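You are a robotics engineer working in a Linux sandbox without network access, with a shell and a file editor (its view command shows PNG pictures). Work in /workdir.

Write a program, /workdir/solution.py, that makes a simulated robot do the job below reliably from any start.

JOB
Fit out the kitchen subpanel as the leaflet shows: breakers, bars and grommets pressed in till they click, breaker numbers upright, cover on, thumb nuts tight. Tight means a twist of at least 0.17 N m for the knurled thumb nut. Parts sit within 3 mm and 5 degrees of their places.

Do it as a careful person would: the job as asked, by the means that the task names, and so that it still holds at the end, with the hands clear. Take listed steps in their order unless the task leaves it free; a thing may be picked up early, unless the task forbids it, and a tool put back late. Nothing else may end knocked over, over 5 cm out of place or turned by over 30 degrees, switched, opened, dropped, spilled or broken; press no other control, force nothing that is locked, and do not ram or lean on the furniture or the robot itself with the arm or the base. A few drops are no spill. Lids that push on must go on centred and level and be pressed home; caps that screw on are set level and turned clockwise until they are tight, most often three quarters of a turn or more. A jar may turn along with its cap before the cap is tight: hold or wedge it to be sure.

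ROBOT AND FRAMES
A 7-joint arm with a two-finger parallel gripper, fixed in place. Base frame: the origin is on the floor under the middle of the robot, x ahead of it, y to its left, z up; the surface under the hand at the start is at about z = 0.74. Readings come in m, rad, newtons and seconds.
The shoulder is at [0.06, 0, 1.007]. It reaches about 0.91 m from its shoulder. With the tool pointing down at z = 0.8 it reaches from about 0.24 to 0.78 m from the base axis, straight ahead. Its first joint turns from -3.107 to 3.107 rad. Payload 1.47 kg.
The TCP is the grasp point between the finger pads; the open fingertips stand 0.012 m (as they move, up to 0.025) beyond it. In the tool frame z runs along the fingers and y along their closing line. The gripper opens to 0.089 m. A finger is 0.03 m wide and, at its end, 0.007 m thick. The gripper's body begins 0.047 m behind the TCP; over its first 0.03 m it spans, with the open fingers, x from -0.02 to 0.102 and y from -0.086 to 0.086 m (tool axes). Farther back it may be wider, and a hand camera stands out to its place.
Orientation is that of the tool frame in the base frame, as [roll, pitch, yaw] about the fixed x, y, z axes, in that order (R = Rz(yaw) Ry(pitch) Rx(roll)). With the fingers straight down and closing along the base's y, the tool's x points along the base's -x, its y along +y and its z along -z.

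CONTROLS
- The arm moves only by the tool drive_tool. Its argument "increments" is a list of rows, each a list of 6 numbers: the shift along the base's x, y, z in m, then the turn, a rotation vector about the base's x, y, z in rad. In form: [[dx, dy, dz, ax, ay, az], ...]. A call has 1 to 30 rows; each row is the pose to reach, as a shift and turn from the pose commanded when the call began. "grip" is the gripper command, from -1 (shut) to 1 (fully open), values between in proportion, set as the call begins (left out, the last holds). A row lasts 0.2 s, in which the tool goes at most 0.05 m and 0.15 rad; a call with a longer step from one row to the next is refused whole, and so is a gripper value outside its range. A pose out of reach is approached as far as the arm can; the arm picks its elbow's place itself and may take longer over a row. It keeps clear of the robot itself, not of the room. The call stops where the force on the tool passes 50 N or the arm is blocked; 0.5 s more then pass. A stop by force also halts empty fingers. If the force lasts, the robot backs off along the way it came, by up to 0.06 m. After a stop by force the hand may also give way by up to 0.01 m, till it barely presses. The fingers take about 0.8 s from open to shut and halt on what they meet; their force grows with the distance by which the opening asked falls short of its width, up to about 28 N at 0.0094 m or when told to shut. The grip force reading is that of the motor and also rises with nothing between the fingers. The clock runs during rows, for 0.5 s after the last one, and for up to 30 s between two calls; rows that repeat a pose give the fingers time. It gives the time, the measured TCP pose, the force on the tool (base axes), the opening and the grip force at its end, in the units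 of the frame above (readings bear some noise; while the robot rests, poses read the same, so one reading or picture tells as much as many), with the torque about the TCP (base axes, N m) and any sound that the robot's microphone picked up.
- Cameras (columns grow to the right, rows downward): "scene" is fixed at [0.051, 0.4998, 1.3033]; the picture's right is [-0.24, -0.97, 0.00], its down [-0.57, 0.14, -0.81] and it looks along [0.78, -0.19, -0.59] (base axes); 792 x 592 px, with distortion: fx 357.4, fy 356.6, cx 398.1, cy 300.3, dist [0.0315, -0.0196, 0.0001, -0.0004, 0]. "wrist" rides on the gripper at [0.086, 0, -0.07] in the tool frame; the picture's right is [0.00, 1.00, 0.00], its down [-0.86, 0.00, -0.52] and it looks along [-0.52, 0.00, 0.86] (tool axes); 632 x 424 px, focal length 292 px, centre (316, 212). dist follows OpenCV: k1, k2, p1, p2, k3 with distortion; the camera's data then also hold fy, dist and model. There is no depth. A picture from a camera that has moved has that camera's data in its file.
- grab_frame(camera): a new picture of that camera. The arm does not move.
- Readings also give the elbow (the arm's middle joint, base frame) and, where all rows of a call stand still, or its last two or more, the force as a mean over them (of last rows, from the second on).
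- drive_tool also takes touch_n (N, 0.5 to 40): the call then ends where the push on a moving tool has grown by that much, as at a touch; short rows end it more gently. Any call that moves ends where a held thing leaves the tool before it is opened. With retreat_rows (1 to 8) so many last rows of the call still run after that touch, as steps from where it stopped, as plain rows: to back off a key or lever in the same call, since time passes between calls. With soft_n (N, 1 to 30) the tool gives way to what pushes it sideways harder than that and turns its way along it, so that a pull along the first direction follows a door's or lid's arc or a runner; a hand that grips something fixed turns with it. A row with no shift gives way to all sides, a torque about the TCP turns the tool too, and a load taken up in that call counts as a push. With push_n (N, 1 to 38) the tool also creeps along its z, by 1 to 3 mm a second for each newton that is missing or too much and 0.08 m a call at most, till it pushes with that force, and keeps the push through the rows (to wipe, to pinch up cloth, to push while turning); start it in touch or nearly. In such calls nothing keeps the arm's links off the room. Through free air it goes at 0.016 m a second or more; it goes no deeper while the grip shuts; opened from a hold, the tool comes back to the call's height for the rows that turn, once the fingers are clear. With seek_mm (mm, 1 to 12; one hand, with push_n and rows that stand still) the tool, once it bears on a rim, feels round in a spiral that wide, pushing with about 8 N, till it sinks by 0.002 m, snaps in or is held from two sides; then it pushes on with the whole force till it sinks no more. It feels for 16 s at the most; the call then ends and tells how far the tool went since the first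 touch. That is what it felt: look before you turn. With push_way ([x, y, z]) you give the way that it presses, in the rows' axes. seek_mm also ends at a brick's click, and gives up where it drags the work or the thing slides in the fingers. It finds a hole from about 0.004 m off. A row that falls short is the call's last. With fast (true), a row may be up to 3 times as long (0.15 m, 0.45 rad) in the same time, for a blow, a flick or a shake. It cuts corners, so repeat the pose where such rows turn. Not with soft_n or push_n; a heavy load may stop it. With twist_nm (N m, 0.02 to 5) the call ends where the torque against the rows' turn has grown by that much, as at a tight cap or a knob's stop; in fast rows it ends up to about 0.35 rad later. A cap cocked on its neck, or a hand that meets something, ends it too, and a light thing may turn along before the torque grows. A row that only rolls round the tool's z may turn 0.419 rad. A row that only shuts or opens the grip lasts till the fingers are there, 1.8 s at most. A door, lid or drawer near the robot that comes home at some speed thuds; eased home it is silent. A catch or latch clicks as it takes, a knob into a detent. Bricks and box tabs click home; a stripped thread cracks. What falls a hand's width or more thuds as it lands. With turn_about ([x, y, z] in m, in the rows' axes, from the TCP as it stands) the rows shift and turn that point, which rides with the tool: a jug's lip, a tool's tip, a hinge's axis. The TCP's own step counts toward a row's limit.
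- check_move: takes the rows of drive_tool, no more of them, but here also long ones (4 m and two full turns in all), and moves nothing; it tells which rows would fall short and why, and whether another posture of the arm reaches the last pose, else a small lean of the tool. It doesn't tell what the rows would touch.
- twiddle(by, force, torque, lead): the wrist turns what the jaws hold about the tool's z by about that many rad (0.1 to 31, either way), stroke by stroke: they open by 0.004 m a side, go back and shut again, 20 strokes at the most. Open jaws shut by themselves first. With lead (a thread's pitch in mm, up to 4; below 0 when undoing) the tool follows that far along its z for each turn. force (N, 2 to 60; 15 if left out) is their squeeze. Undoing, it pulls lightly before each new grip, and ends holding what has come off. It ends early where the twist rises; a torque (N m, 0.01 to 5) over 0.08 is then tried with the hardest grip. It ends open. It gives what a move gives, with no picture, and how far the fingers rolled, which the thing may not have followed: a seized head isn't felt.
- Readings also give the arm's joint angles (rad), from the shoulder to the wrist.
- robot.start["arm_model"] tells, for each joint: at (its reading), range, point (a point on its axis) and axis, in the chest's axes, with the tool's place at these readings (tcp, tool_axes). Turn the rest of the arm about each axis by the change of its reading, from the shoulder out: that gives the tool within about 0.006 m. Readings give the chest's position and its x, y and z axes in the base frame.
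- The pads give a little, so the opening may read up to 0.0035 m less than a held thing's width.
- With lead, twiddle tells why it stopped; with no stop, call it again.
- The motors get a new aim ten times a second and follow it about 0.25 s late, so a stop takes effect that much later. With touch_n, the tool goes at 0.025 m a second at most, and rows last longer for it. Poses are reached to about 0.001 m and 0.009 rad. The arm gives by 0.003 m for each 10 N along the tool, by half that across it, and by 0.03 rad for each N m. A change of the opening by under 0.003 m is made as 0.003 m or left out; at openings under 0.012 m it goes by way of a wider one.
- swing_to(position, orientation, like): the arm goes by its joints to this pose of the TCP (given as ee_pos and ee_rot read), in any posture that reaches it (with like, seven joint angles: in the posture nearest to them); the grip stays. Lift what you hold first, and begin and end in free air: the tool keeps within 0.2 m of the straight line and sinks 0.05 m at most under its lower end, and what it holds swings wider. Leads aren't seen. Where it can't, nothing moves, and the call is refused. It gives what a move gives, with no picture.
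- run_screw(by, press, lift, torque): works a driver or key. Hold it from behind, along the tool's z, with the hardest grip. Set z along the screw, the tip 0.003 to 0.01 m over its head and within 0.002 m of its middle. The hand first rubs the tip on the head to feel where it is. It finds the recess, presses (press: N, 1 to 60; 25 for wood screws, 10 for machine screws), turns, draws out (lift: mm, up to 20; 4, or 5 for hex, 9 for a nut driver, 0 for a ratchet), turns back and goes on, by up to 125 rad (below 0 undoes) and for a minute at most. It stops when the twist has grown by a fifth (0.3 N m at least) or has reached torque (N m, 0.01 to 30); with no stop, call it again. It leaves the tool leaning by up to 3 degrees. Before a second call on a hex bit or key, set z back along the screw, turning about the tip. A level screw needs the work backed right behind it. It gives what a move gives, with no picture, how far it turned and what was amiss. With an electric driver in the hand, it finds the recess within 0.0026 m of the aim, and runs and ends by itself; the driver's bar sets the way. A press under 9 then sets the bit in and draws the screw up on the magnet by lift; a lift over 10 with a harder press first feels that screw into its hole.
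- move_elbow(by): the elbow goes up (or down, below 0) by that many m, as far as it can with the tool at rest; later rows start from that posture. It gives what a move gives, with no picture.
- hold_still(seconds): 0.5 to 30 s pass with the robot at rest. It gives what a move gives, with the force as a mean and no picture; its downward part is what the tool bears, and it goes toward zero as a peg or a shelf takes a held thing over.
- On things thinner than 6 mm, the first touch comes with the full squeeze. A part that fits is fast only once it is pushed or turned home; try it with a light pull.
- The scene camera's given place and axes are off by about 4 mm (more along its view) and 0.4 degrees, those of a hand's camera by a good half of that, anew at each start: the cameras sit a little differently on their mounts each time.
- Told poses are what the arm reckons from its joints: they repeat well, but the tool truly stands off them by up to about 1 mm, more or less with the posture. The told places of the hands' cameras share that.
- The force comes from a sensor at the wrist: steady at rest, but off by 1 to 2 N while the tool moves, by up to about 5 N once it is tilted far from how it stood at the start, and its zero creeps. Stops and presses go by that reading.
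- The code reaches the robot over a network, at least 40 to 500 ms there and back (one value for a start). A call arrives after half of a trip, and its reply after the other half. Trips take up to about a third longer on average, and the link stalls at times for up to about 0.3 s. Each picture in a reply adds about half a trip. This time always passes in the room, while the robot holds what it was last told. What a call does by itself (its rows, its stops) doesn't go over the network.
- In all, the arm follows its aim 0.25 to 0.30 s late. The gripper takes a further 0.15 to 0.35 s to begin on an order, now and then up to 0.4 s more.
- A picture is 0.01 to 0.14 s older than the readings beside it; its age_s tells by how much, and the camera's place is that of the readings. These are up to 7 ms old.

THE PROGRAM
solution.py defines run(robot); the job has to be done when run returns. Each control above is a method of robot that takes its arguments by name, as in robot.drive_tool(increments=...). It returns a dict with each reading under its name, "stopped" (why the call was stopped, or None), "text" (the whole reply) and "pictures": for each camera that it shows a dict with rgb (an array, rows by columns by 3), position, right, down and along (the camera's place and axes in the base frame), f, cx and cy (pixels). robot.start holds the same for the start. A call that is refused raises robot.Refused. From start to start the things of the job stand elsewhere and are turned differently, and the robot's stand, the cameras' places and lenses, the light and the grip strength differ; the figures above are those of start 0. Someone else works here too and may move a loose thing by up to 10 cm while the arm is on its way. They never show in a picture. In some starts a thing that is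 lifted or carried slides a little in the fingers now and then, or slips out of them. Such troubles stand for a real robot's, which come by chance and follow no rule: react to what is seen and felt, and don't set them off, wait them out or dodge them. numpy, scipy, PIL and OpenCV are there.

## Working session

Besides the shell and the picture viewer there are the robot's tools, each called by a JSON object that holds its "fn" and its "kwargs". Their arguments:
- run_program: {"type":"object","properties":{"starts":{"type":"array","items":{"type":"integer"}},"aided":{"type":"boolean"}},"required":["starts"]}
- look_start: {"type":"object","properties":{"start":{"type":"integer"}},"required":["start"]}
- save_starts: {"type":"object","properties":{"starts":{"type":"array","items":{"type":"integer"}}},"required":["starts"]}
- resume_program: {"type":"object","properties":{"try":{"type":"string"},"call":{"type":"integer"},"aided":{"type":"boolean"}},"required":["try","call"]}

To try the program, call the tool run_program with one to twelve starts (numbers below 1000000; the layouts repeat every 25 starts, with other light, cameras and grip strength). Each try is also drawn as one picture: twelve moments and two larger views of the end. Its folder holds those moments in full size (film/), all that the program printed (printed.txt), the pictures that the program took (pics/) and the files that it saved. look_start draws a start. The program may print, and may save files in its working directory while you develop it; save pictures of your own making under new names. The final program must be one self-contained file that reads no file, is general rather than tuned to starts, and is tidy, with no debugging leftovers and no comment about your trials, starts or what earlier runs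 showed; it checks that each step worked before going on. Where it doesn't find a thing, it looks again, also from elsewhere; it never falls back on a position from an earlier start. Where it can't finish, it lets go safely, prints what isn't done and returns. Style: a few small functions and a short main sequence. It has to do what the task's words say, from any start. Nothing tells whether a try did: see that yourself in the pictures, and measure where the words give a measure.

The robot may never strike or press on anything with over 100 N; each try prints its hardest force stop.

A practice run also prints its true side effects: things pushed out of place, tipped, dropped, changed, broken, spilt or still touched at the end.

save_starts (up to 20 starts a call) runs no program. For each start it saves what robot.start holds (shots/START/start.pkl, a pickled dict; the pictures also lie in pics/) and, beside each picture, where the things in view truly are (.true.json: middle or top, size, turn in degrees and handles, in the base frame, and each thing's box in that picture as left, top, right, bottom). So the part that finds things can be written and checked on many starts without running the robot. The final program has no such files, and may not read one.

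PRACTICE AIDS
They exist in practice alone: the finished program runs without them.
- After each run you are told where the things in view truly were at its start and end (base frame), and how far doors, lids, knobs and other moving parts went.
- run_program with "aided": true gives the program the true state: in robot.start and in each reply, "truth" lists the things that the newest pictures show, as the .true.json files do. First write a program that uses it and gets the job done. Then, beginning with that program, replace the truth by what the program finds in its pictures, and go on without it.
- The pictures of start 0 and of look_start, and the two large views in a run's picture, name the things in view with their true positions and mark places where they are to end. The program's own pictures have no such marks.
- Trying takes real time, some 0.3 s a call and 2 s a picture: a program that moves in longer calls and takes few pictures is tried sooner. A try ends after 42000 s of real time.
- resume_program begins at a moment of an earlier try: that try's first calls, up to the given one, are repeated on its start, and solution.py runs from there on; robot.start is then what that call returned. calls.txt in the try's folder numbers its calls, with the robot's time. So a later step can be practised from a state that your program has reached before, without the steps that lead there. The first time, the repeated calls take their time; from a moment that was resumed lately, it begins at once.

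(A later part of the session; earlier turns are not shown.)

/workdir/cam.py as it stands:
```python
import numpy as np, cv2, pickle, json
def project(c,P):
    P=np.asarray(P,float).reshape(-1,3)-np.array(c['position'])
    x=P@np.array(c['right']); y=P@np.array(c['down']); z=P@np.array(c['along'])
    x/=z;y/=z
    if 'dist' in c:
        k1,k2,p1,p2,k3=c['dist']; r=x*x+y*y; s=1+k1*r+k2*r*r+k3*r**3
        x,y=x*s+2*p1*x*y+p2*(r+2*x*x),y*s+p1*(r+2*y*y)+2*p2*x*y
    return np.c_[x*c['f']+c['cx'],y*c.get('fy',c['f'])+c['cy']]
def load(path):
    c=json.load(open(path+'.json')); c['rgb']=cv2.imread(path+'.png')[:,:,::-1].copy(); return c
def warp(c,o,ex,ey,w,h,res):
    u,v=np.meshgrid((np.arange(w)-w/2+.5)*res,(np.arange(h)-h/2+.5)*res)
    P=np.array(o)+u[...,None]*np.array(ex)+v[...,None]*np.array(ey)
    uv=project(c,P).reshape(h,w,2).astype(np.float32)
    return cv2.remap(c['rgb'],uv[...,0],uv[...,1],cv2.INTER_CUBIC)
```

```bash
cd /workdir; cut -c1-170 runs/006_start0/printed.txt | head -24; ls -la --time-style=full-iso runs/006_start0/pics | awk '{print $7,$9}' | grep png | head -8
```

```text
[0.535, 0.16, 0.76] 0 10 [0.524 0.16  0.891] [0.5246, 0.1598, 0.8904] [-1.77, -0.73, 1.817, 1.845, 0.728, 1.375, 2.95]
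[0.535, 0.16, 0.76] -60 10 [0.53  0.169 0.891] [0.5264, 0.1642, 0.8906] [-1.84, -1.595, 1.199, 1.799, 1.491, 2.114, 3.06]
[0.535, 0.16, 0.76] -120 10 [0.54  0.169 0.891] [0.5259, 0.1646, 0.8894] [-1.894, -1.717, 1.1, 1.799, 1.595, 2.238, 3.06]
[0.535, 0.16, 0.76] -175 10 [0.546 0.161 0.891] [0.5256, 0.1646, 0.8893] [-1.888, -1.71, 1.107, 1.801, 1.588, 2.229, 3.056]
[0.535, 0.16, 0.76] 90 10 [0.535 0.149 0.891] [0.5261, 0.1638, 0.8894] [-1.887, -1.703, 1.112, 1.799, 1.583, 2.222, 3.056]
[0.535, 0.16, 0.76] 45 10 [0.527 0.152 0.891] [0.5259, 0.1645, 0.8893] [-1.89, -1.712, 1.105, 1.799, 1.59, 2.231, 3.056]
[0.535, 0.16, 0.76] 0 31 [0.572 0.16  0.906] [0.5259, 0.164, 0.8991] [-1.897, -1.691, 1.094, 1.787, 1.573, 2.238, 3.054]
[0.46, 0.16, 0.78] 0 -20 [0.432 0.16  0.85 ] [0.4407, 0.1644, 0.8736] [-1.061, -1.658, 1.307, 2.587, 1.637, 1.489, 3.056]
[0.406, 0.348, 0.752] 0 20 [0.47  0.348 0.797] [0.4411, 0.1686, 0.8984] [-1.091, -1.607, 1.23, 2.539, 1.543, 1.517, 3.056]
[0.406, 0.348, 0.752] 90 -10 [0.406 0.381 0.823] [0.3771, 0.2014, 0.9246] [-1.318, -0.918, 1.196, 2.566, 1.489, 1.895, 1.201]
[0.406, 0.348, 0.752] -90 -10 [0.406 0.315 0.823] [0.3775, 0.1756, 0.9253] [0.007, -0.731, 0.901, 2.899, 2.129, 0.136, 2.112]
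[0.417, 0.452, 0.752] 0 20 [0.481 0.452 0.797] [0.4518, 0.3133, 0.8991] [2.988, -1.719, -1.285, 0.972, 2.449, -1.559, -0.412]
[0.417, 0.452, 0.752] 90 -10 [0.417 0.485 0.823] [0.4502, 0.3123, 0.9248] [3.018, -1.653, -1.312, 0.92, 2.519, -1.595, -0.436]
[0.417, 0.452, 0.752] -90 -10 [0.417 0.419 0.823] [0.4498, 0.2733, 1.0] [-0.319, -0.557, 1.019, 2.485, 3.06, 0.157, 1.564]
[0.689, 0.384, 0.771] 0 0 [0.724 0.384 0.842] [0.7079, 0.2431, 1.0205] [0.003, 1.016, 0.023, 0.759, 1.164, 1.693, 2.436]
[0.689, 0.384, 0.771] 60 -10 [0.7   0.403 0.847] [0.7074, 0.2431, 1.0245] [-0.003, 1.035, 0.04, 0.717, 1.15, 1.707, 2.457]
[0.529, 0.438, 0.748] 0 10 [0.591 0.438 0.794] [0.5996, 0.2782, 0.9706] [1.627, 0.429, -1.337, 2.147, 1.857, 0.738, 2.69]
[0.529, 0.438, 0.748] 0 -15 [0.566 0.438 0.816] [0.5742, 0.278, 0.9922] [1.955, 0.433, -1.587, 2.344, 2.454, 0.771, 1.951]
[0.668, -0.155, 0.748] 0 10 [ 0.731 -0.155  0.789] [0.7291, -0.2799, 0.9657] [2.262, -0.986, -2.683, 0.927, 0.653, 1.271, 2.833]
[0.668, -0.155, 0.748] 60 -10 [ 0.69  -0.116  0.808] [0.7269, -0.2788, 0.9828] [2.278, -0.976, -2.712, 0.888, 0.675, 1.319, 2.841]
[0.668, -0.155, 0.748] -40 -10 [ 0.702 -0.184  0.808] [0.7309, -0.3049, 0.983] [2.279, -0.586, -2.712, 1.566, 1.086, 0.501, 2.868]
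[0.668, -0.155, 0.748] -100 -10 [ 0.66  -0.199  0.808] [0.7279, -0.3057, 0.9822] [2.279, -0.564, -2.693, 1.609, 1.15, 0.417, 2.843]
[0.76, -0.155, 0.747] 0 10 [ 0.823 -0.155  0.788] [0.7452, -0.2998, 0.9604] [2.281, -0.707, -2.721, 1.429, 0.981, 0.653, 2.88]
[0.76, -0.155, 0.747] 60 -10 [ 0.782 -0.116  0.807] [0.7196, -0.2766, 0.9777] [2.21, -1.121, -2.59, 0.794, 0.735, 1.435, 2.742]
00:00:00.000000000 000_scene.png
00:00:00.000000000 000_wrist.png
00:00:00.000000000 004_wrist.png
00:00:00.000000000 009_wrist.png
00:00:00.000000000 014_wrist.png
00:00:00.000000000 019_wrist.png
00:00:00.000000000 024_wrist.png
00:00:00.000000000 028_wrist.png
```

```bash
cd /workdir
python3 -c "
from cam import *
from scipy.spatial.transform import Rotation as Rot
o=[]
for i in (6,11,13,9,4,10):
    s=pickle.load(open(f'shots/{i}/start.pkl','rb')); c=s['pictures']['scene']
    p=np.array(s['ee_pos']); R=Rot.from_euler('xyz',s['ee_rot']).as_matrix()
    im=warp(c,p+[0,0,.11],[1,0,0],[0,0,-1],600,620,.0005)[:,:,::-1].copy()
    for k in range(-7,8): cv2.line(im,(300+40*k,0),(300+40*k,620),(0,255,255) if k==0 else (0,120,0),1)
    for k in range(-1,14): cv2.line(im,(0,530-40*k),(600,530-40*k),(0,255,255) if k==0 else (0,120,0),1)
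    print(i,R.T@(c['position']-p)); o.append(im)
cv2.imwrite('v/a.png',np.vstack([np.hstack(o[:3]),np.hstack(o[3:])]))
"
```

```text
6 [-0.05831682  0.28686989 -0.22978316]
11 [-0.10753655  0.21996778 -0.27329589]
13 [-0.24669911 -0.16703833 -0.28356807]
9 [-0.22496533  0.18167497 -0.41384063]
4 [ 0.02781425  0.51775329 -0.28818117]
10 [ 0.2424663  -0.64160352 -0.25766574]
```

View /workdir/v/a.png

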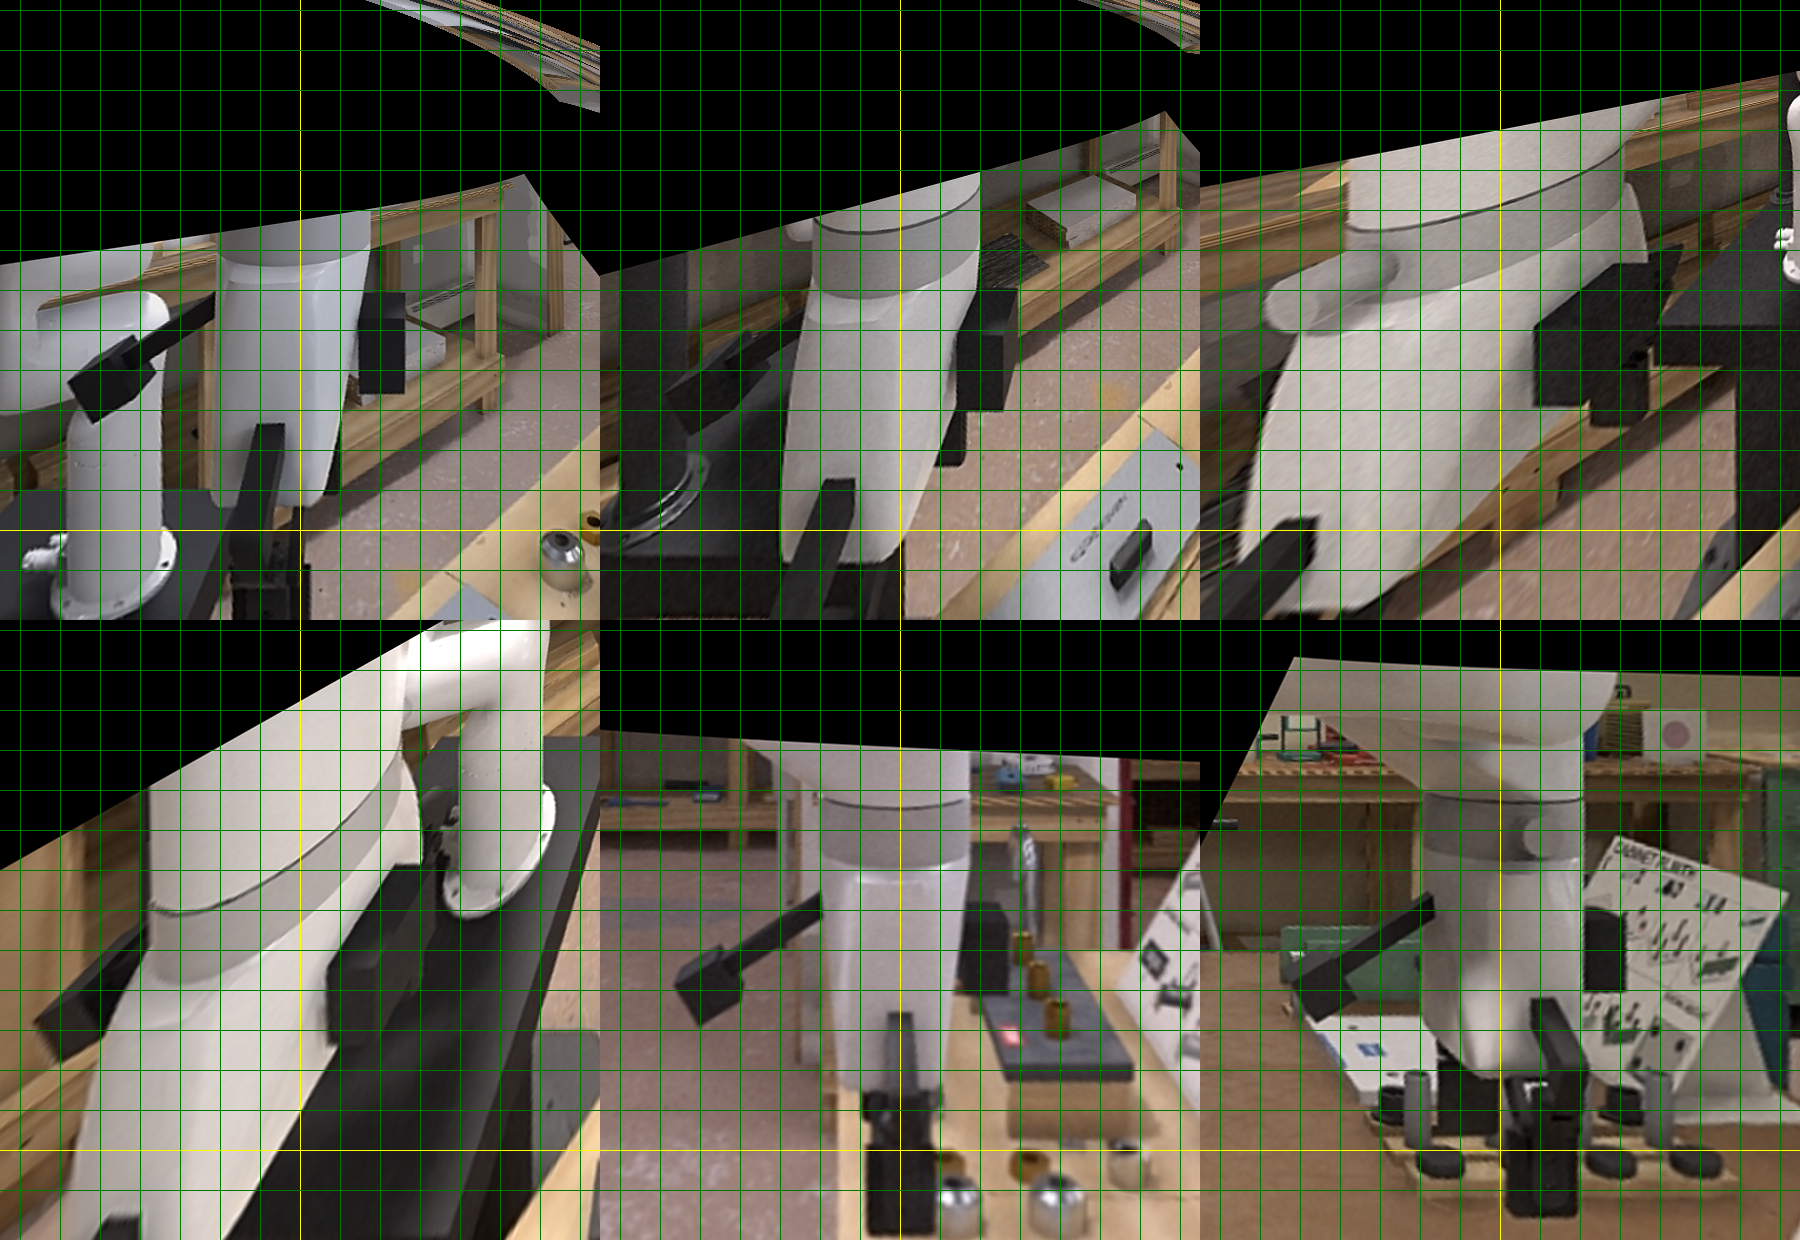

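```bash
cd /workdir; cat > base.py <<'E'
import numpy as np, cv2, pickle, time
from scipy.spatial.transform import Rotation as Rot
CAM_P=np.array([0.086,0,-0.07])
CAM_R=np.array([[0,1,0],[-0.8552,0,-0.5183],[-0.5183,0,0.8552]]).T
def unit(v): v=np.asarray(v,float); return v/np.linalg.norm(v)
def down(yaw,tilt=0.):
    return Rot.from_euler('z',yaw).as_matrix()@Rot.from_euler('y',tilt).as_matrix()@np.diag([-1.,1,-1])
class Kin:
    def __init__(s,start):
        m=start['arm_model']; o=np.array(start['chest position'])
        s.q0=np.array(m['at']); s.lim=np.array(m['range']); s.pt=np.array(m['point'])+o
        s.ax=np.array(m['axis']); s.ax/=np.linalg.norm(s.ax,axis=1)[:,None]
        s.p0=np.array(start['ee_pos']); s.R0=Rot.from_euler('xyz',start['ee_rot']).as_matrix()
    def fk(s,q):
        q=np.atleast_2d(q); n=len(q); R=np.tile(np.eye(3),(n,1,1)); t=np.zeros((n,3)); P=[];A=[]
        for j in range(7):
            P.append(R@s.pt[j]+t); A.append(R@s.ax[j])
            R=R@Rot.from_rotvec(np.outer(q[:,j]-s.q0[j],s.ax[j])).as_matrix(); t=P[-1]-R@s.pt[j]
        return R@s.p0+t,R@s.R0,np.stack(P,1),np.stack(A,1)
    def ik(s,p,R,q=None,it=60):
        p=np.atleast_2d(p); R=np.reshape(R,(-1,3,3)); n=len(p)
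        az=np.arctan2(p[:,1],p[:,0]-.06)
        rest=np.tile([0,0.1,0,1.4,0,1.3,0.],(n,1)); rest[:,0]=az
        if q is None:
            q=rest.copy(); y=R[:,:,1]; q[:,6]=(az-np.arctan2(-y[:,0],y[:,1]))%(2*np.pi)-np.pi
        q=np.array(np.broadcast_to(q,(n,7)))
        for k in range(it):
            pp,RR,P,A=s.fk(q)
            e=np.c_[p-pp,.3*Rot.from_matrix(R@RR.transpose(0,2,1)).as_rotvec()]
            J=np.concatenate([np.cross(A,pp[:,None]-P),.3*A],2).transpose(0,2,1)
            pull=(rest-q)*np.array([0,0,.3,0,0,0,0])*(k<it-10)
            Ji=J.transpose(0,2,1)@np.linalg.inv(J@J.transpose(0,2,1)+4e-4*np.eye(6))
            d=pull+(Ji@(e-(J@pull[...,None])[...,0])[...,None])[...,0]
            d/=np.maximum(1,np.abs(d).max(1)/.3)[:,None]
            q=np.clip(q+d,s.lim[:,0]+.12,s.lim[:,1]-.12)
        return q,np.linalg.norm(e,axis=1)<.001
class Arm:
    def __init__(s,robot):
        s.r=robot; s.last=robot.start; s.sync(); s.k=Kin(robot.start); s.t=time.time(); s.v=True
    def sync(s):
        s.p=np.array(s.last['ee_pos']); s.R=Rot.from_euler('xyz',s.last['ee_rot']).as_matrix()
    def log(s,n):
        t=time.time(); L=s.last
        if s.v: print(n,f"rt {t-s.t:.1f} clk {L['clock']}",L['ee_pos'],'F',L['force'],'w',L['width'],L['finger_force'],np.round(L['joint angles'],2).tolist(),L['stopped'] or '',[l for l in L['text'].split('\n') if l.split(':')[0] not in L], {k:v for k,v in L.items() if k not in KN} or '')
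        s.t=t
    def go(s,p,R=None,step=0.04,astep=0.14,**kw):
        p=np.array(p,float); R=s.R if R is None else R
        d=p-s.p; a=Rot.from_matrix(R@s.R.T).as_rotvec()
        n=min(30,max(1,int(np.ceil(max(np.linalg.norm(d)/step,np.linalg.norm(a)/astep)))))
        s.last=s.r.drive_tool(increments=[list(np.r_[d,a]*(i+1)/n) for i in range(n)],**kw)
        s.p=p; s.R=R; s.log('go')
        if s.last['stopped'] or np.linalg.norm(p-s.last['ee_pos'])>.015: s.sync()
        return s.last
    def swing(s,p,R):
        q,ok=s.k.ik(p,R)
        if not ok[0]: print('no ik',p); return False
        try: s.last=s.r.swing_to(position=list(p),orientation=list(Rot.from_matrix(R).as_euler('xyz')),like=list(q[0]))
        except s.r.Refused as e: print('refused',e,np.round(q[0],2)); return False
        s.p=np.array(p); s.R=R; s.log('swing '+str(np.round(q[0],2).tolist())); return True
    def snap(s,cam='wrist'):
        r=s.r.grab_frame(camera=cam); t=time.time(); print(f'snap rt {t-s.t:.1f}'); s.t=t; return r['pictures'][cam]
    def view(s,t,yaw,tilt,dist,off=0,zs=.9):
        R=down(np.radians(yaw),np.radians(tilt)); al=R@CAM_R[:,2]; dn=R@CAM_R[:,1]
        eye=np.array(t)-dist*unit(al-off*dn); p=eye-R@CAM_P
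        if s.p[2]<zs-.02: s.go([s.p[0],s.p[1],zs])
        if not s.swing([p[0],p[1],max(p[2],zs)],R): return
        if p[2]<zs: s.go(p)
        return s.snap()
KN={'stopped', 'text', 'clock', 'ee_pos', 'ee_rot', 'force', 'moment', 'width', 'finger_force', 'joint angles', 'elbow', "joints allow a turn about the tool's z of", 'chest position', 'chest axes', 'truth', 'pictures'}
E
cat base.py > solution.py; cat >> solution.py <<'E'
def run(robot):
    A=Arm(robot); view=A.view
    B=[0.535,0.16,0.76]
    for yaw in (40,90,135,180,225,270,320,355): view(B,yaw,10,0.23,zs=.88)
    view(B,90,31,0.25,zs=.88)
    view([0.46,0.16,0.78],-10,-20,0.17,zs=.87)
    for t in ([0.406,0.348,0.752],):
        for yaw,tilt in ((0,20),(-90,-10),(180,-10),(90,-10)): view(t,yaw,tilt,0.14,0.25,zs=.85)
    t=[0.612,-0.017,0.748]
    for yaw,tilt in ((60,10),(110,-10),(200,-10),(-60,-10)): view(t,yaw,tilt,0.125,0.3,zs=.85)
E
```

```text
(no output)
```

{"fn": "run_program", "kwargs": {"starts": [0]}}

```text
start 0: the program ran to its end; ended at 83 s after 52 calls; force stops 0; side effects: none; picture: runs/007_start0/film.png
truly, at the start (base frame, m): steel panel cover middle [0.485, -0.133, 0.764], turned -90.0 degrees; grey double breaker middle [0.689, 0.384, 0.771], turned -6.0 degrees; red breaker middle [0.406, 0.348, 0.752], turned -85.0 degrees; blue breaker middle [0.417, 0.452, 0.752], turned -162.0 degrees; red breaker middle [0.587, 0.517, 0.752], turned -135.0 degrees; yellow breaker middle [0.527, 0.354, 0.752], turned -38.0 degrees; white neutral bar middle [0.684, -0.007, 0.747], turned 167.0 degrees; green ground bar middle [0.76, -0.155, 0.747], turned 50.0 degrees; cable grommet middle [0.668, -0.155, 0.748], turned 61.0 degrees; cable grommet middle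 [0.612, -0.017, 0.748], turned -110.0 degrees; knurled thumb nut middle [0.776, 0.419, 0.748], turned 120.0 degrees; knurled thumb nut middle [0.529, 0.438, 0.748], turned 94.0 degrees; chrome bell cover middle [0.45, -0.35, 0.758], turned -90.0 degrees; chrome bell cover middle [0.54, -0.35, 0.758], turned -90.0 degrees; brass bonnet nut middle [0.45, -0.425, 0.747], turned -90.0 degrees; brass bonnet nut middle [0.53, -0.425, 0.747], turned -90.0 degrees
truly, at the end (base frame, m): steel panel cover middle [0.485, -0.133, 0.764], turned -90.0 degrees; grey double breaker middle [0.689, 0.384, 0.771], turned -6.0 degrees; red breaker middle [0.406, 0.348, 0.752], turned -85.0 degrees; blue breaker middle [0.417, 0.452, 0.752], turned -162.0 degrees; red breaker middle [0.587, 0.517, 0.752], turned -135.0 degrees; yellow breaker middle [0.527, 0.354, 0.752], turned -38.0 degrees; white neutral bar middle [0.684, -0.007, 0.747], turned 167.0 degrees; green ground bar middle [0.76, -0.155, 0.747], turned 50.0 degrees; cable grommet middle [0.668, -0.155, 0.748], turned 61.0 degrees; cable grommet middle [0.612, -0.017, 0.748], turned -110.0 degrees; knurled thumb nut middle [0.776, 0.419, 0.748], turned 120.0 degrees; knurled thumb nut middle [0.529, 0.438, 0.748], turned 94.0 degrees; subpanel leaflet middle [0.85, 0.157, 0.873], turned -94.0 degrees; chrome bell cover middle [0.54, -0.35, 0.758], turned -90.0 degrees; chrome bell cover middle [0.45, -0.35, 0.758], turned -90.0 degrees; ribbed spout collar middle [0.62, -0.415, 0.755], turned -90.0 degrees
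15, 0.96, -0.69]  [] 
swing [0.79, 0.23, -0.0, 2.09, 0.15, 0.95, 0.69] rt 9.7 clk 50.8 [0.373, 0.3476, 0.8497] F [0.1, -0.3, -0.1] w 0.0889 0.0 [0.79, 0.23, -0.0, 2.09, 0.15, 0.95, 0.69]  [] 
go rt 4.7 clk 51.9 [0.3734, 0.3482, 0.8231] F [0.3, 0.0, -0.3] w 0.0889 0.0 [0.78, 0.28, 0.0, 2.1, 0.16, 0.88, 0.68]  [] 
snap rt 2.4
go rt 4.4 clk 53.6 [0.3732, 0.3478, 0.8496] F [-0.1, -0.2, 0.1] w 0.0889 0.1 [0.78, 0.24, 0.0, 2.09, 0.15, 0.95, 0.7]  [] 
swing [0.8, 0.23, -0.0, 2.16, 0.2, 0.64, 2.21] rt 9.6 clk 56.5 [0.4059, 0.3807, 0.8497] F [0.2, -0.5, -0.2] w 0.0889 0.1 [0.85, 0.23, -0.05, 2.15, 0.22, 0.65, 2.2]  [] 
go rt 4.6 clk 57.6 [0.4066, 0.3805, 0.8227] F [0.5, 0.0, 0.1] w 0.0889 0.1 [0.84, 0.28, -0.04, 2.17, 0.25, 0.58, 2.17]  [] 
snap rt 2.4
go rt 5.9 clk 59.5 [0.406, 0.3804, 0.8504] F [0.0, -0.1, -0.2] w 0.0889 0.2 [0.84, 0.23, -0.05, 2.15, 0.22, 0.65, 2.2]  [] 
swing [0.11, 0.58, 0.0, 1.57, -0.16, 1.1, 2.29] rt 8.4 clk 62.2 [0.6431, 0.0396, 0.8502] F [0.2, -0.3, -0.2] w 0.0889 0.0 [0.14, 0.58, -0.02, 1.56, -0.14, 1.11, 2.28]  [] 
go rt 7.6 clk 64.4 [0.6435, 0.0374, 0.7887] F [0.1, -0.1, -0.1] w 0.0889 0.0 [0.14, 0.67, -0.04, 1.6, -0.14, 0.98, 2.29]  [] 
snap rt 1.9
go rt 5.3 clk 66.3 [0.6422, 0.0373, 0.8499] F [0.2, 0.0, -0.3] w 0.0889 0.1 [0.15, 0.58, -0.04, 1.57, -0.13, 1.1, 2.27]  [] 
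swing [-0.01, 0.4, -0.0, 1.86, 0.2, 0.95, 1.09] rt 6.1 clk 68.7 [0.5969, 0.0255, 0.8503] F [0.2, -0.1, -0.1] w 0.0889 0.1 [-0.0, 0.4, -0.0, 1.86, 0.2, 0.96, 1.09]  [] 
go rt 4.3 clk 70.1 [0.5965, 0.0258, 0.8077] F [0.1, -0.2, 0.2] w 0.0889 0.0 [-0.0, 0.47, -0.0, 1.88, 0.22, 0.86, 1.07]  [] 
snap rt 1.9
go rt 6.3 clk 72.0 [0.5966, 0.0258, 0.8499] F [0.1, -0.2, -0.2] w 0.0889 0.1 [-0.0, 0.4, -0.01, 1.86, 0.2, 0.96, 1.09]  [] 
swing [-0.04, 0.39, 0.0, 1.86, -0.07, 1.06, -0.35] rt 7.2 clk 74.8 [0.57, -0.032, 0.8501] F [0.0, -0.3, -0.1] w 0.0889 0.0 [-0.06, 0.39, 0.03, 1.86, -0.09, 1.06, -0.34]  [] 
go rt 4.3 clk 76.1 [0.5702, -0.0322, 0.8079] F [0.1, -0.1, -0.1] w 0.0889 0.0 [-0.06, 0.46, 0.03, 1.89, -0.09, 0.96, -0.33]  [] 
snap rt 1.9
go rt 3.5 clk 78.0 [0.5698, -0.0325, 0.85] F [-0.1, 0.1, -0.1] w 0.0889 0.0 [-0.07, 0.39, 0.03, 1.86, -0.08, 1.06, -0.34]  [] 
swing [-0.05, 0.42, -0.0, 1.86, -0.21, 0.78, -2.01] rt 9.7 clk 81.0 [0.6346, -0.0559, 0.8508] F [-0.1, -0.1, -0.3] w 0.0889 0.1 [-0.08, 0.42, 0.03, 1.86, -0.22, 0.78, -2.0]  [] 
go rt 4.1 clk 82.3 [0.6345, -0.0564, 0.8083] F [0.2, -0.1, 0.2] w 0.0889 0.0 [-0.08, 0.5, 0.02, 1.88, -0.24, 0.68, -1.97]  [] 
snap rt 1.8
```

```bash
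cd /workdir; cut -c1-220 $(ls -d runs/* | tail -1)/printed.txt | head -32
```

```text
swing [0.34, 0.27, 0.0, 1.89, -0.07, 1.14, 2.82] rt 5.7 clk 2.2 [0.5267, 0.1532, 0.8904] F [0.0, -0.3, 0.1] w 0.0889 0.0 [0.34, 0.27, 0.0, 1.89, -0.07, 1.14, 2.82]  [] 
snap rt 2.3
swing [0.37, 0.22, 0.0, 1.99, -0.19, 1.0, 2.05] rt 5.9 clk 4.8 [0.5349, 0.1485, 0.8901] F [0.1, 0.1, -0.1] w 0.0889 0.0 [0.36, 0.22, 0.0, 1.99, -0.19, 1.0, 2.04]  [] 
snap rt 2.1
swing [0.36, 0.16, 0.0, 2.1, -0.22, 0.82, 1.29] rt 6.5 clk 7.4 [0.5425, 0.1523, 0.8907] F [-0.1, -0.3, -0.1] w 0.0889 0.1 [0.3, 0.16, 0.07, 2.1, -0.22, 0.83, 1.29]  [] 
snap rt 2.0
swing [0.33, 0.12, 0.0, 2.17, -0.09, 0.68, 0.4] rt 5.5 clk 10.1 [0.5462, 0.1599, 0.8907] F [0.0, 0.0, 0.1] w 0.0889 0.0 [0.32, 0.13, 0.02, 2.17, -0.1, 0.68, 0.41]  [] 
snap rt 1.7
swing [0.31, 0.13, -0.0, 2.16, 0.13, 0.7, -0.57] rt 6.6 clk 12.9 [0.5422, 0.1675, 0.8905] F [0.3, -0.5, -0.3] w 0.0889 0.1 [0.21, 0.13, 0.1, 2.17, 0.11, 0.7, -0.56]  [] 
snap rt 1.7
swing [0.28, 0.17, -0.0, 2.08, 0.22, 0.86, -1.43] rt 5.9 clk 15.5 [0.5356, 0.1707, 0.891] F [0.4, -0.2, -0.2] w 0.0889 0.0 [0.25, 0.17, 0.04, 2.08, 0.21, 0.85, -1.42]  [] 
snap rt 2.4
swing [0.28, 0.24, -0.0, 1.95, 0.17, 1.05, -2.25] rt 5.2 clk 18.1 [0.5269, 0.1664, 0.8906] F [0.0, -0.2, -0.2] w 0.0889 0.0 [0.25, 0.24, 0.04, 1.96, 0.15, 1.04, -2.24]  [] 
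snap rt 1.7
swing [0.31, 0.27, -0.0, 1.9, 0.07, 1.14, -2.79] rt 4.9 clk 20.4 [0.5243, 0.161, 0.8907] F [0.2, -0.1, -0.1] w 0.0889 0.1 [0.29, 0.27, 0.02, 1.9, 0.07, 1.13, -2.79]  [] 
snap rt 1.6
swing [0.59, 0.43, 0.0, 1.68, -0.45, 1.38, 2.32] rt 20.4 clk 27.8 [0.5349, 0.1966, 0.9057] F [0.3, -0.2, 0.1] w 0.0889 0.2 [0.61, 0.43, -0.03, 1.67, -0.44, 1.38, 2.31]  [] 
snap rt 2.8
swing [0.46, -0.2, 0.0, 2.65, -0.49, 0.45, -2.09] rt 19.6 clk 34.4 [0.4327, 0.1647, 0.8702] F [0.3, 0.0, 0.0] w 0.0889 0.0 [0.48, -0.2, -0.02, 2.65, -0.5, 0.46, -2.09]  [] 
go rt 5.6 clk 35.7 [0.4319, 0.1648, 0.8496] F [0.2, -0.4, -0.1] w 0.0889 0.1 [0.45, -0.14, -0.01, 2.66, -0.56, 0.38, -2.03]  [] 
snap rt 2.6
swing [0.62, 0.57, -0.0, 1.57, 0.21, 1.29, -2.61] rt 10.1 clk 38.8 [0.4695, 0.3486, 0.85] F [0.1, 0.0, -0.2] w 0.0889 0.1 [0.58, 0.57, 0.05, 1.58, 0.18, 1.28, -2.59]  [] 
go rt 4.7 clk 40.1 [0.4695, 0.3475, 0.7963] F [0.4, 0.2, -0.3] w 0.0889 0.1 [0.57, 0.65, 0.06, 1.62, 0.18, 1.17, -2.61]  [] 
snap rt 3.5
go rt 5.4 clk 42.0 [0.4694, 0.3475, 0.8502] F [-0.2, 0.0, 0.1] w 0.0889 0.0 [0.56, 0.57, 0.07, 1.58, 0.17, 1.28, -2.58]  [] 
swing [0.79, 0.24, 0.0, 2.08, -0.15, 0.95, -0.69] rt 11.4 clk 45.3 [0.4056, 0.3151, 0.8499] F [0.1, -0.3, -0.2] w 0.0889 0.0 [0.8, 0.24, -0.0, 2.08, -0.15, 0.96, -0.69]  [] 
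go rt 5.0 clk 46.4 [0.4059, 0.3156, 0.8226] F [0.0, 0.2, 0.0] w 0.0889 0.1 [0.79, 0.29, -0.0, 2.1, -0.16, 0.89, -0.68]  [] 
snap rt 2.1
go rt 4.7 clk 48.1 [0.4055, 0.3148, 0.85] F [0.2, -0.1, -0.3] w 0.0889 0.0 [0.79, 0.23, 0.0, 2.08, -0.15, 0.96, -0.69]  [] 
swing [0.79, 0.23, -0.0, 2.09, 0.15, 0.95, 0.69] rt 9.7 clk 50.8 [0.373, 0.3476, 0.8497] F [0.1, -0.3, -0.1] w 0.0889 0.0 [0.79, 0.23, -0.0, 2.09, 0.15, 0.95, 0.69]  [] 
go rt 4.7 clk 51.9 [0.3734, 0.3482, 0.8231] F [0.3, 0.0, -0.3] w 0.0889 0.0 [0.78, 0.28, 0.0, 2.1, 0.16, 0.88, 0.68]  [] 
snap rt 2.4
```

```bash
cd /workdir
python3 -c "
import cv2,glob,numpy as np
f=sorted(glob.glob('runs/007_start0/pics/*wrist.png'))[1:]; print(f)
ims=[cv2.imread(x)[::-1,::-1] for x in f]
ims=[ims[i] for i in (1,3,9,10,11,12,13,14,15,16,17,8)]
cv2.imwrite('v/a.png',np.vstack([np.hstack(ims[3*k:3*k+3]) for k in range(4)]))
"
```

```text
['runs/007_start0/pics/002_wrist.png', 'runs/007_start0/pics/004_wrist.png', 'runs/007_start0/pics/007_wrist.png', 'runs/007_start0/pics/009_wrist.png', 'runs/007_start0/pics/012_wrist.png', 'runs/007_start0/pics/015_wrist.png', 'runs/007_start0/pics/017_wrist.png', 'runs/007_start0/pics/019_wrist.png', 'runs/007_start0/pics/023_wrist.png', 'runs/007_start0/pics/027_wrist.png', 'runs/007_start0/pics/031_wrist.png', 'runs/007_start0/pics/036_wrist.png', 'runs/007_start0/pics/041_wrist.png', 'runs/007_start0/pics/046_wrist.png', 'runs/007_start0/pics/051_wrist.png', 'runs/007_start0/pics/056_wrist.png', 'runs/007_start0/pics/061_wrist.png', 'runs/007_start0/pics/066_wrist.png']
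```

View /workdir/v/a.png

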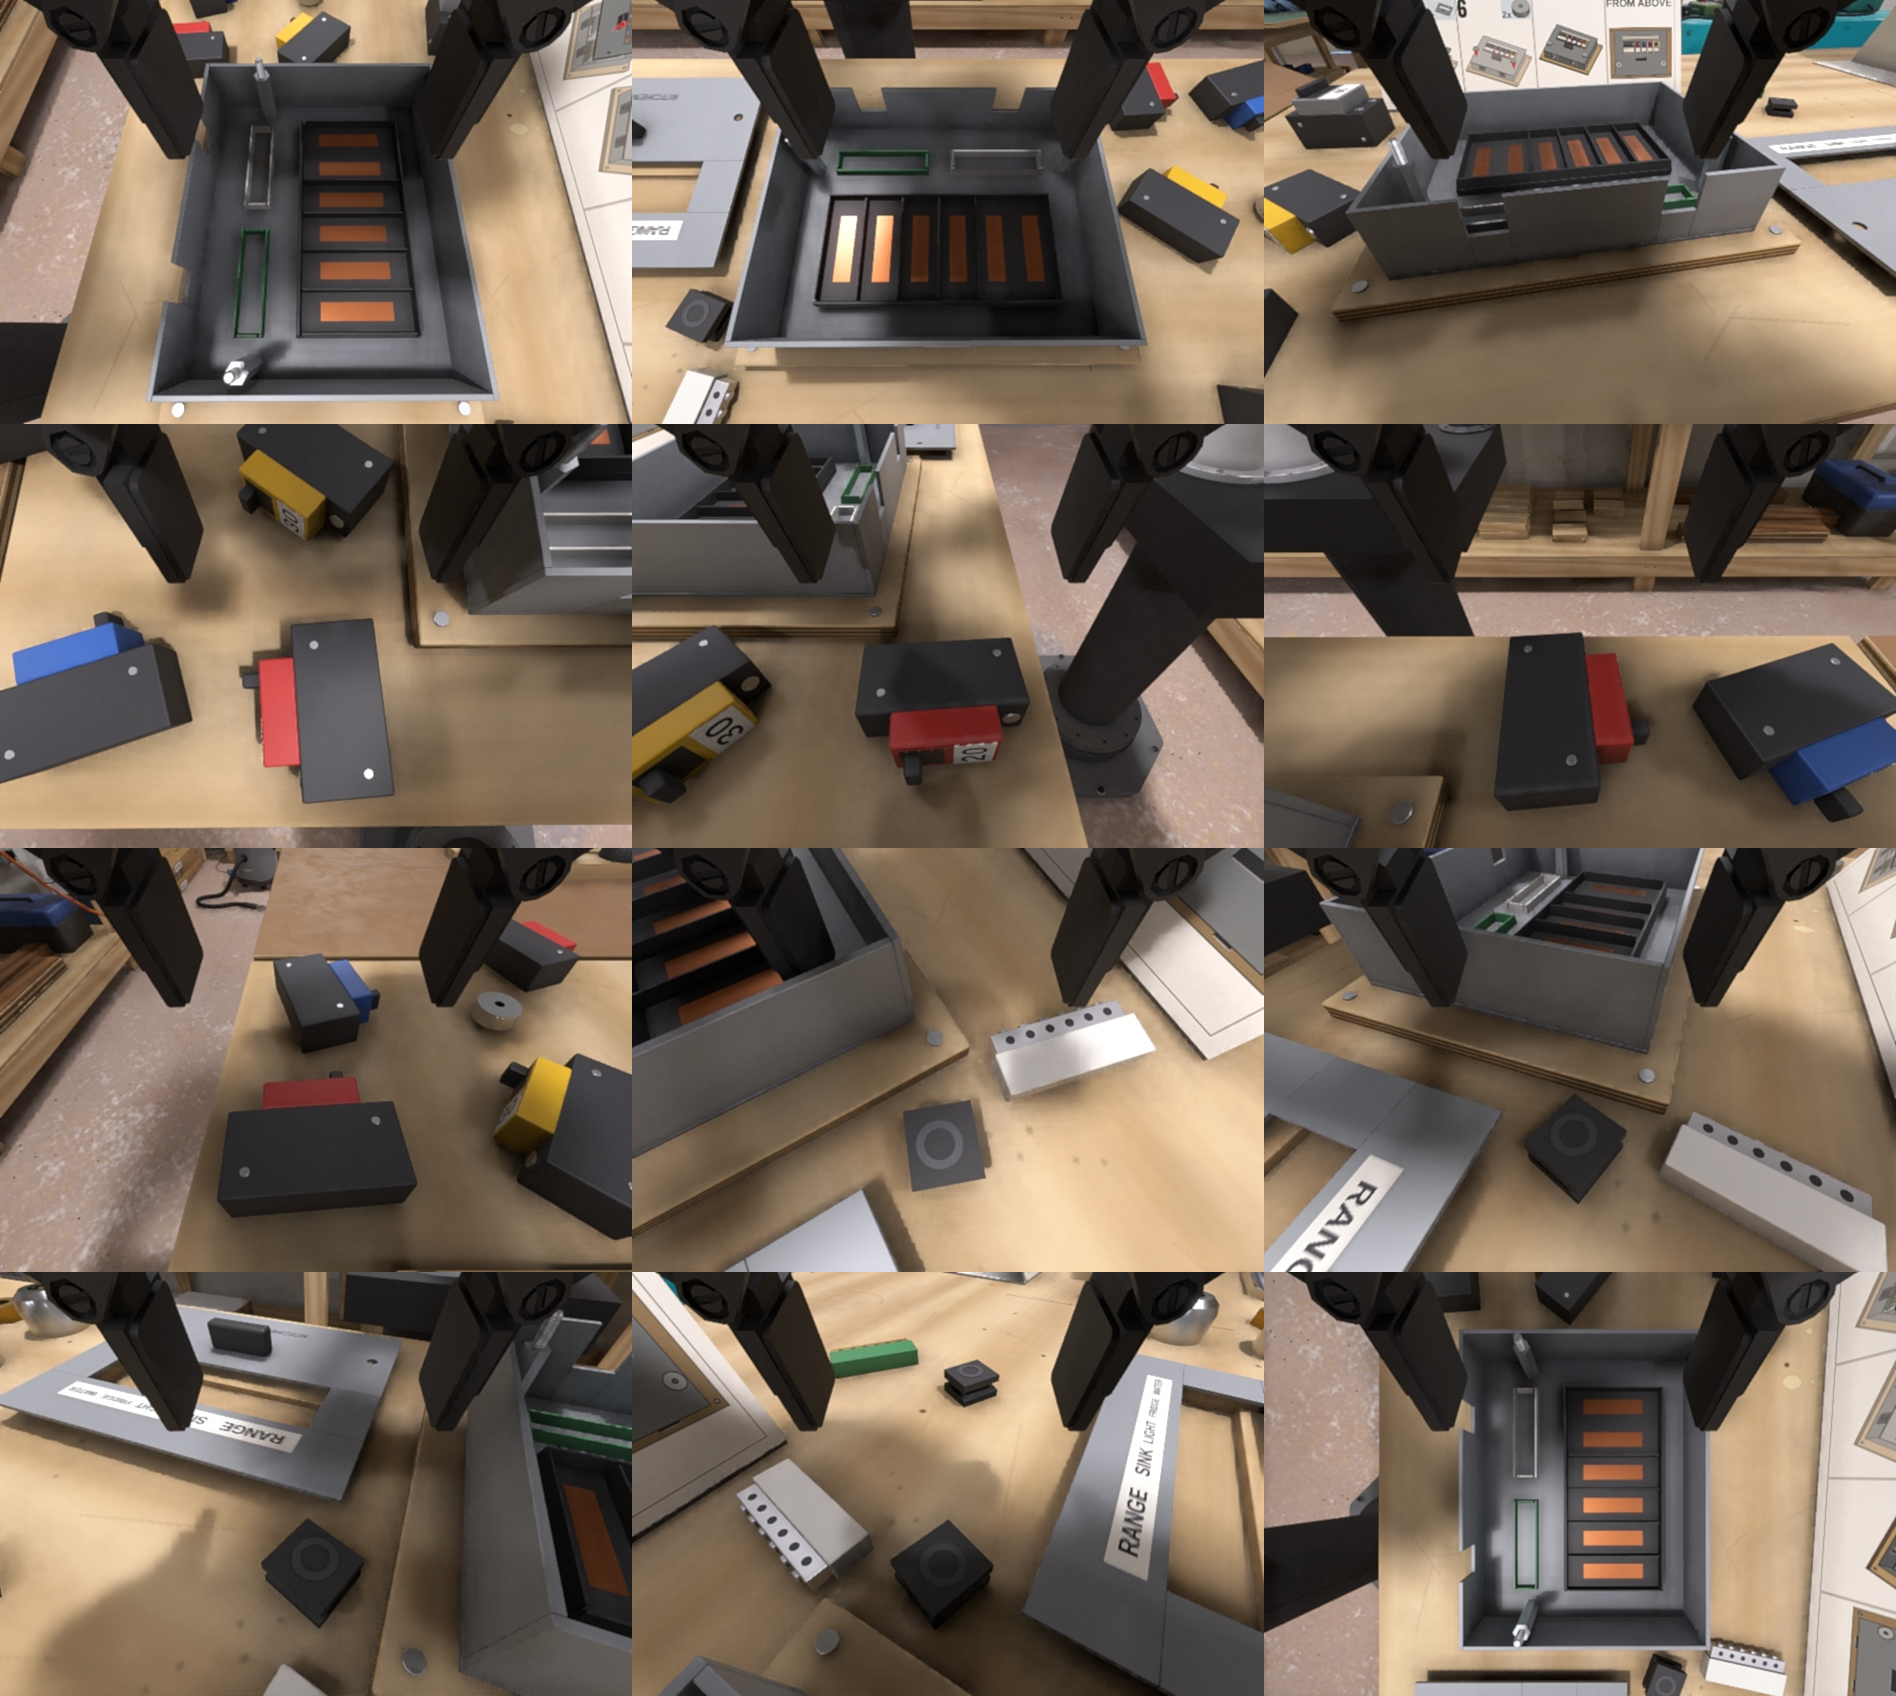

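```bash
cd /workdir; python3 -c "
from cam import *
import glob
f=sorted(glob.glob('runs/007_start0/pics/*wrist.png'))[1:]
o=[];o2=[]
for i in (14,15,16,17):
    c=load(f[i][:-4]); c['rgb']=(255*(c['rgb']/255.)**.55).astype(np.uint8)
    u=project(c,[0.612,-0.017,0.748])[0].astype(int)
    o.append(cv2.resize(c['rgb'][u[1]-60:u[1]+60,u[0]-60:u[0]+60][::-1,::-1,::-1],None,fx=4,fy=4,interpolation=cv2.INTER_CUBIC))
    a=np.radians(-110); ex=np.array([np.cos(a),np.sin(a),0]); ey=np.array([np.sin(a),-np.cos(a),0])
    o2.append(warp(c,[0.612,-0.017,0.757],ex,ey,480,480,.000125)[:,:,::-1])
o3=[]
for i in (17,9,15,3):
    c=load(f[i][:-4]); c['rgb']=(255*(c['rgb']/255.)**.55).astype(np.uint8)
    u=project(c,[0.668,-0.155,0.748] if i in(17,9) else [0.612,-0.017,0.748])[0].astype(int); k=40 if i in(17,9,3) else 60
    o3.append(cv2.resize(c['rgb'][u[1]-k:u[1]+k,u[0]-k:u[0]+k][::-1,::-1,::-1],(480,480),interpolation=cv2.INTER_CUBIC))
cv2.imwrite('v/a.png',np.vstack([np.hstack(o),np.hstack(o2),np.hstack(o3)]))
"
```

```text
(no output)
```

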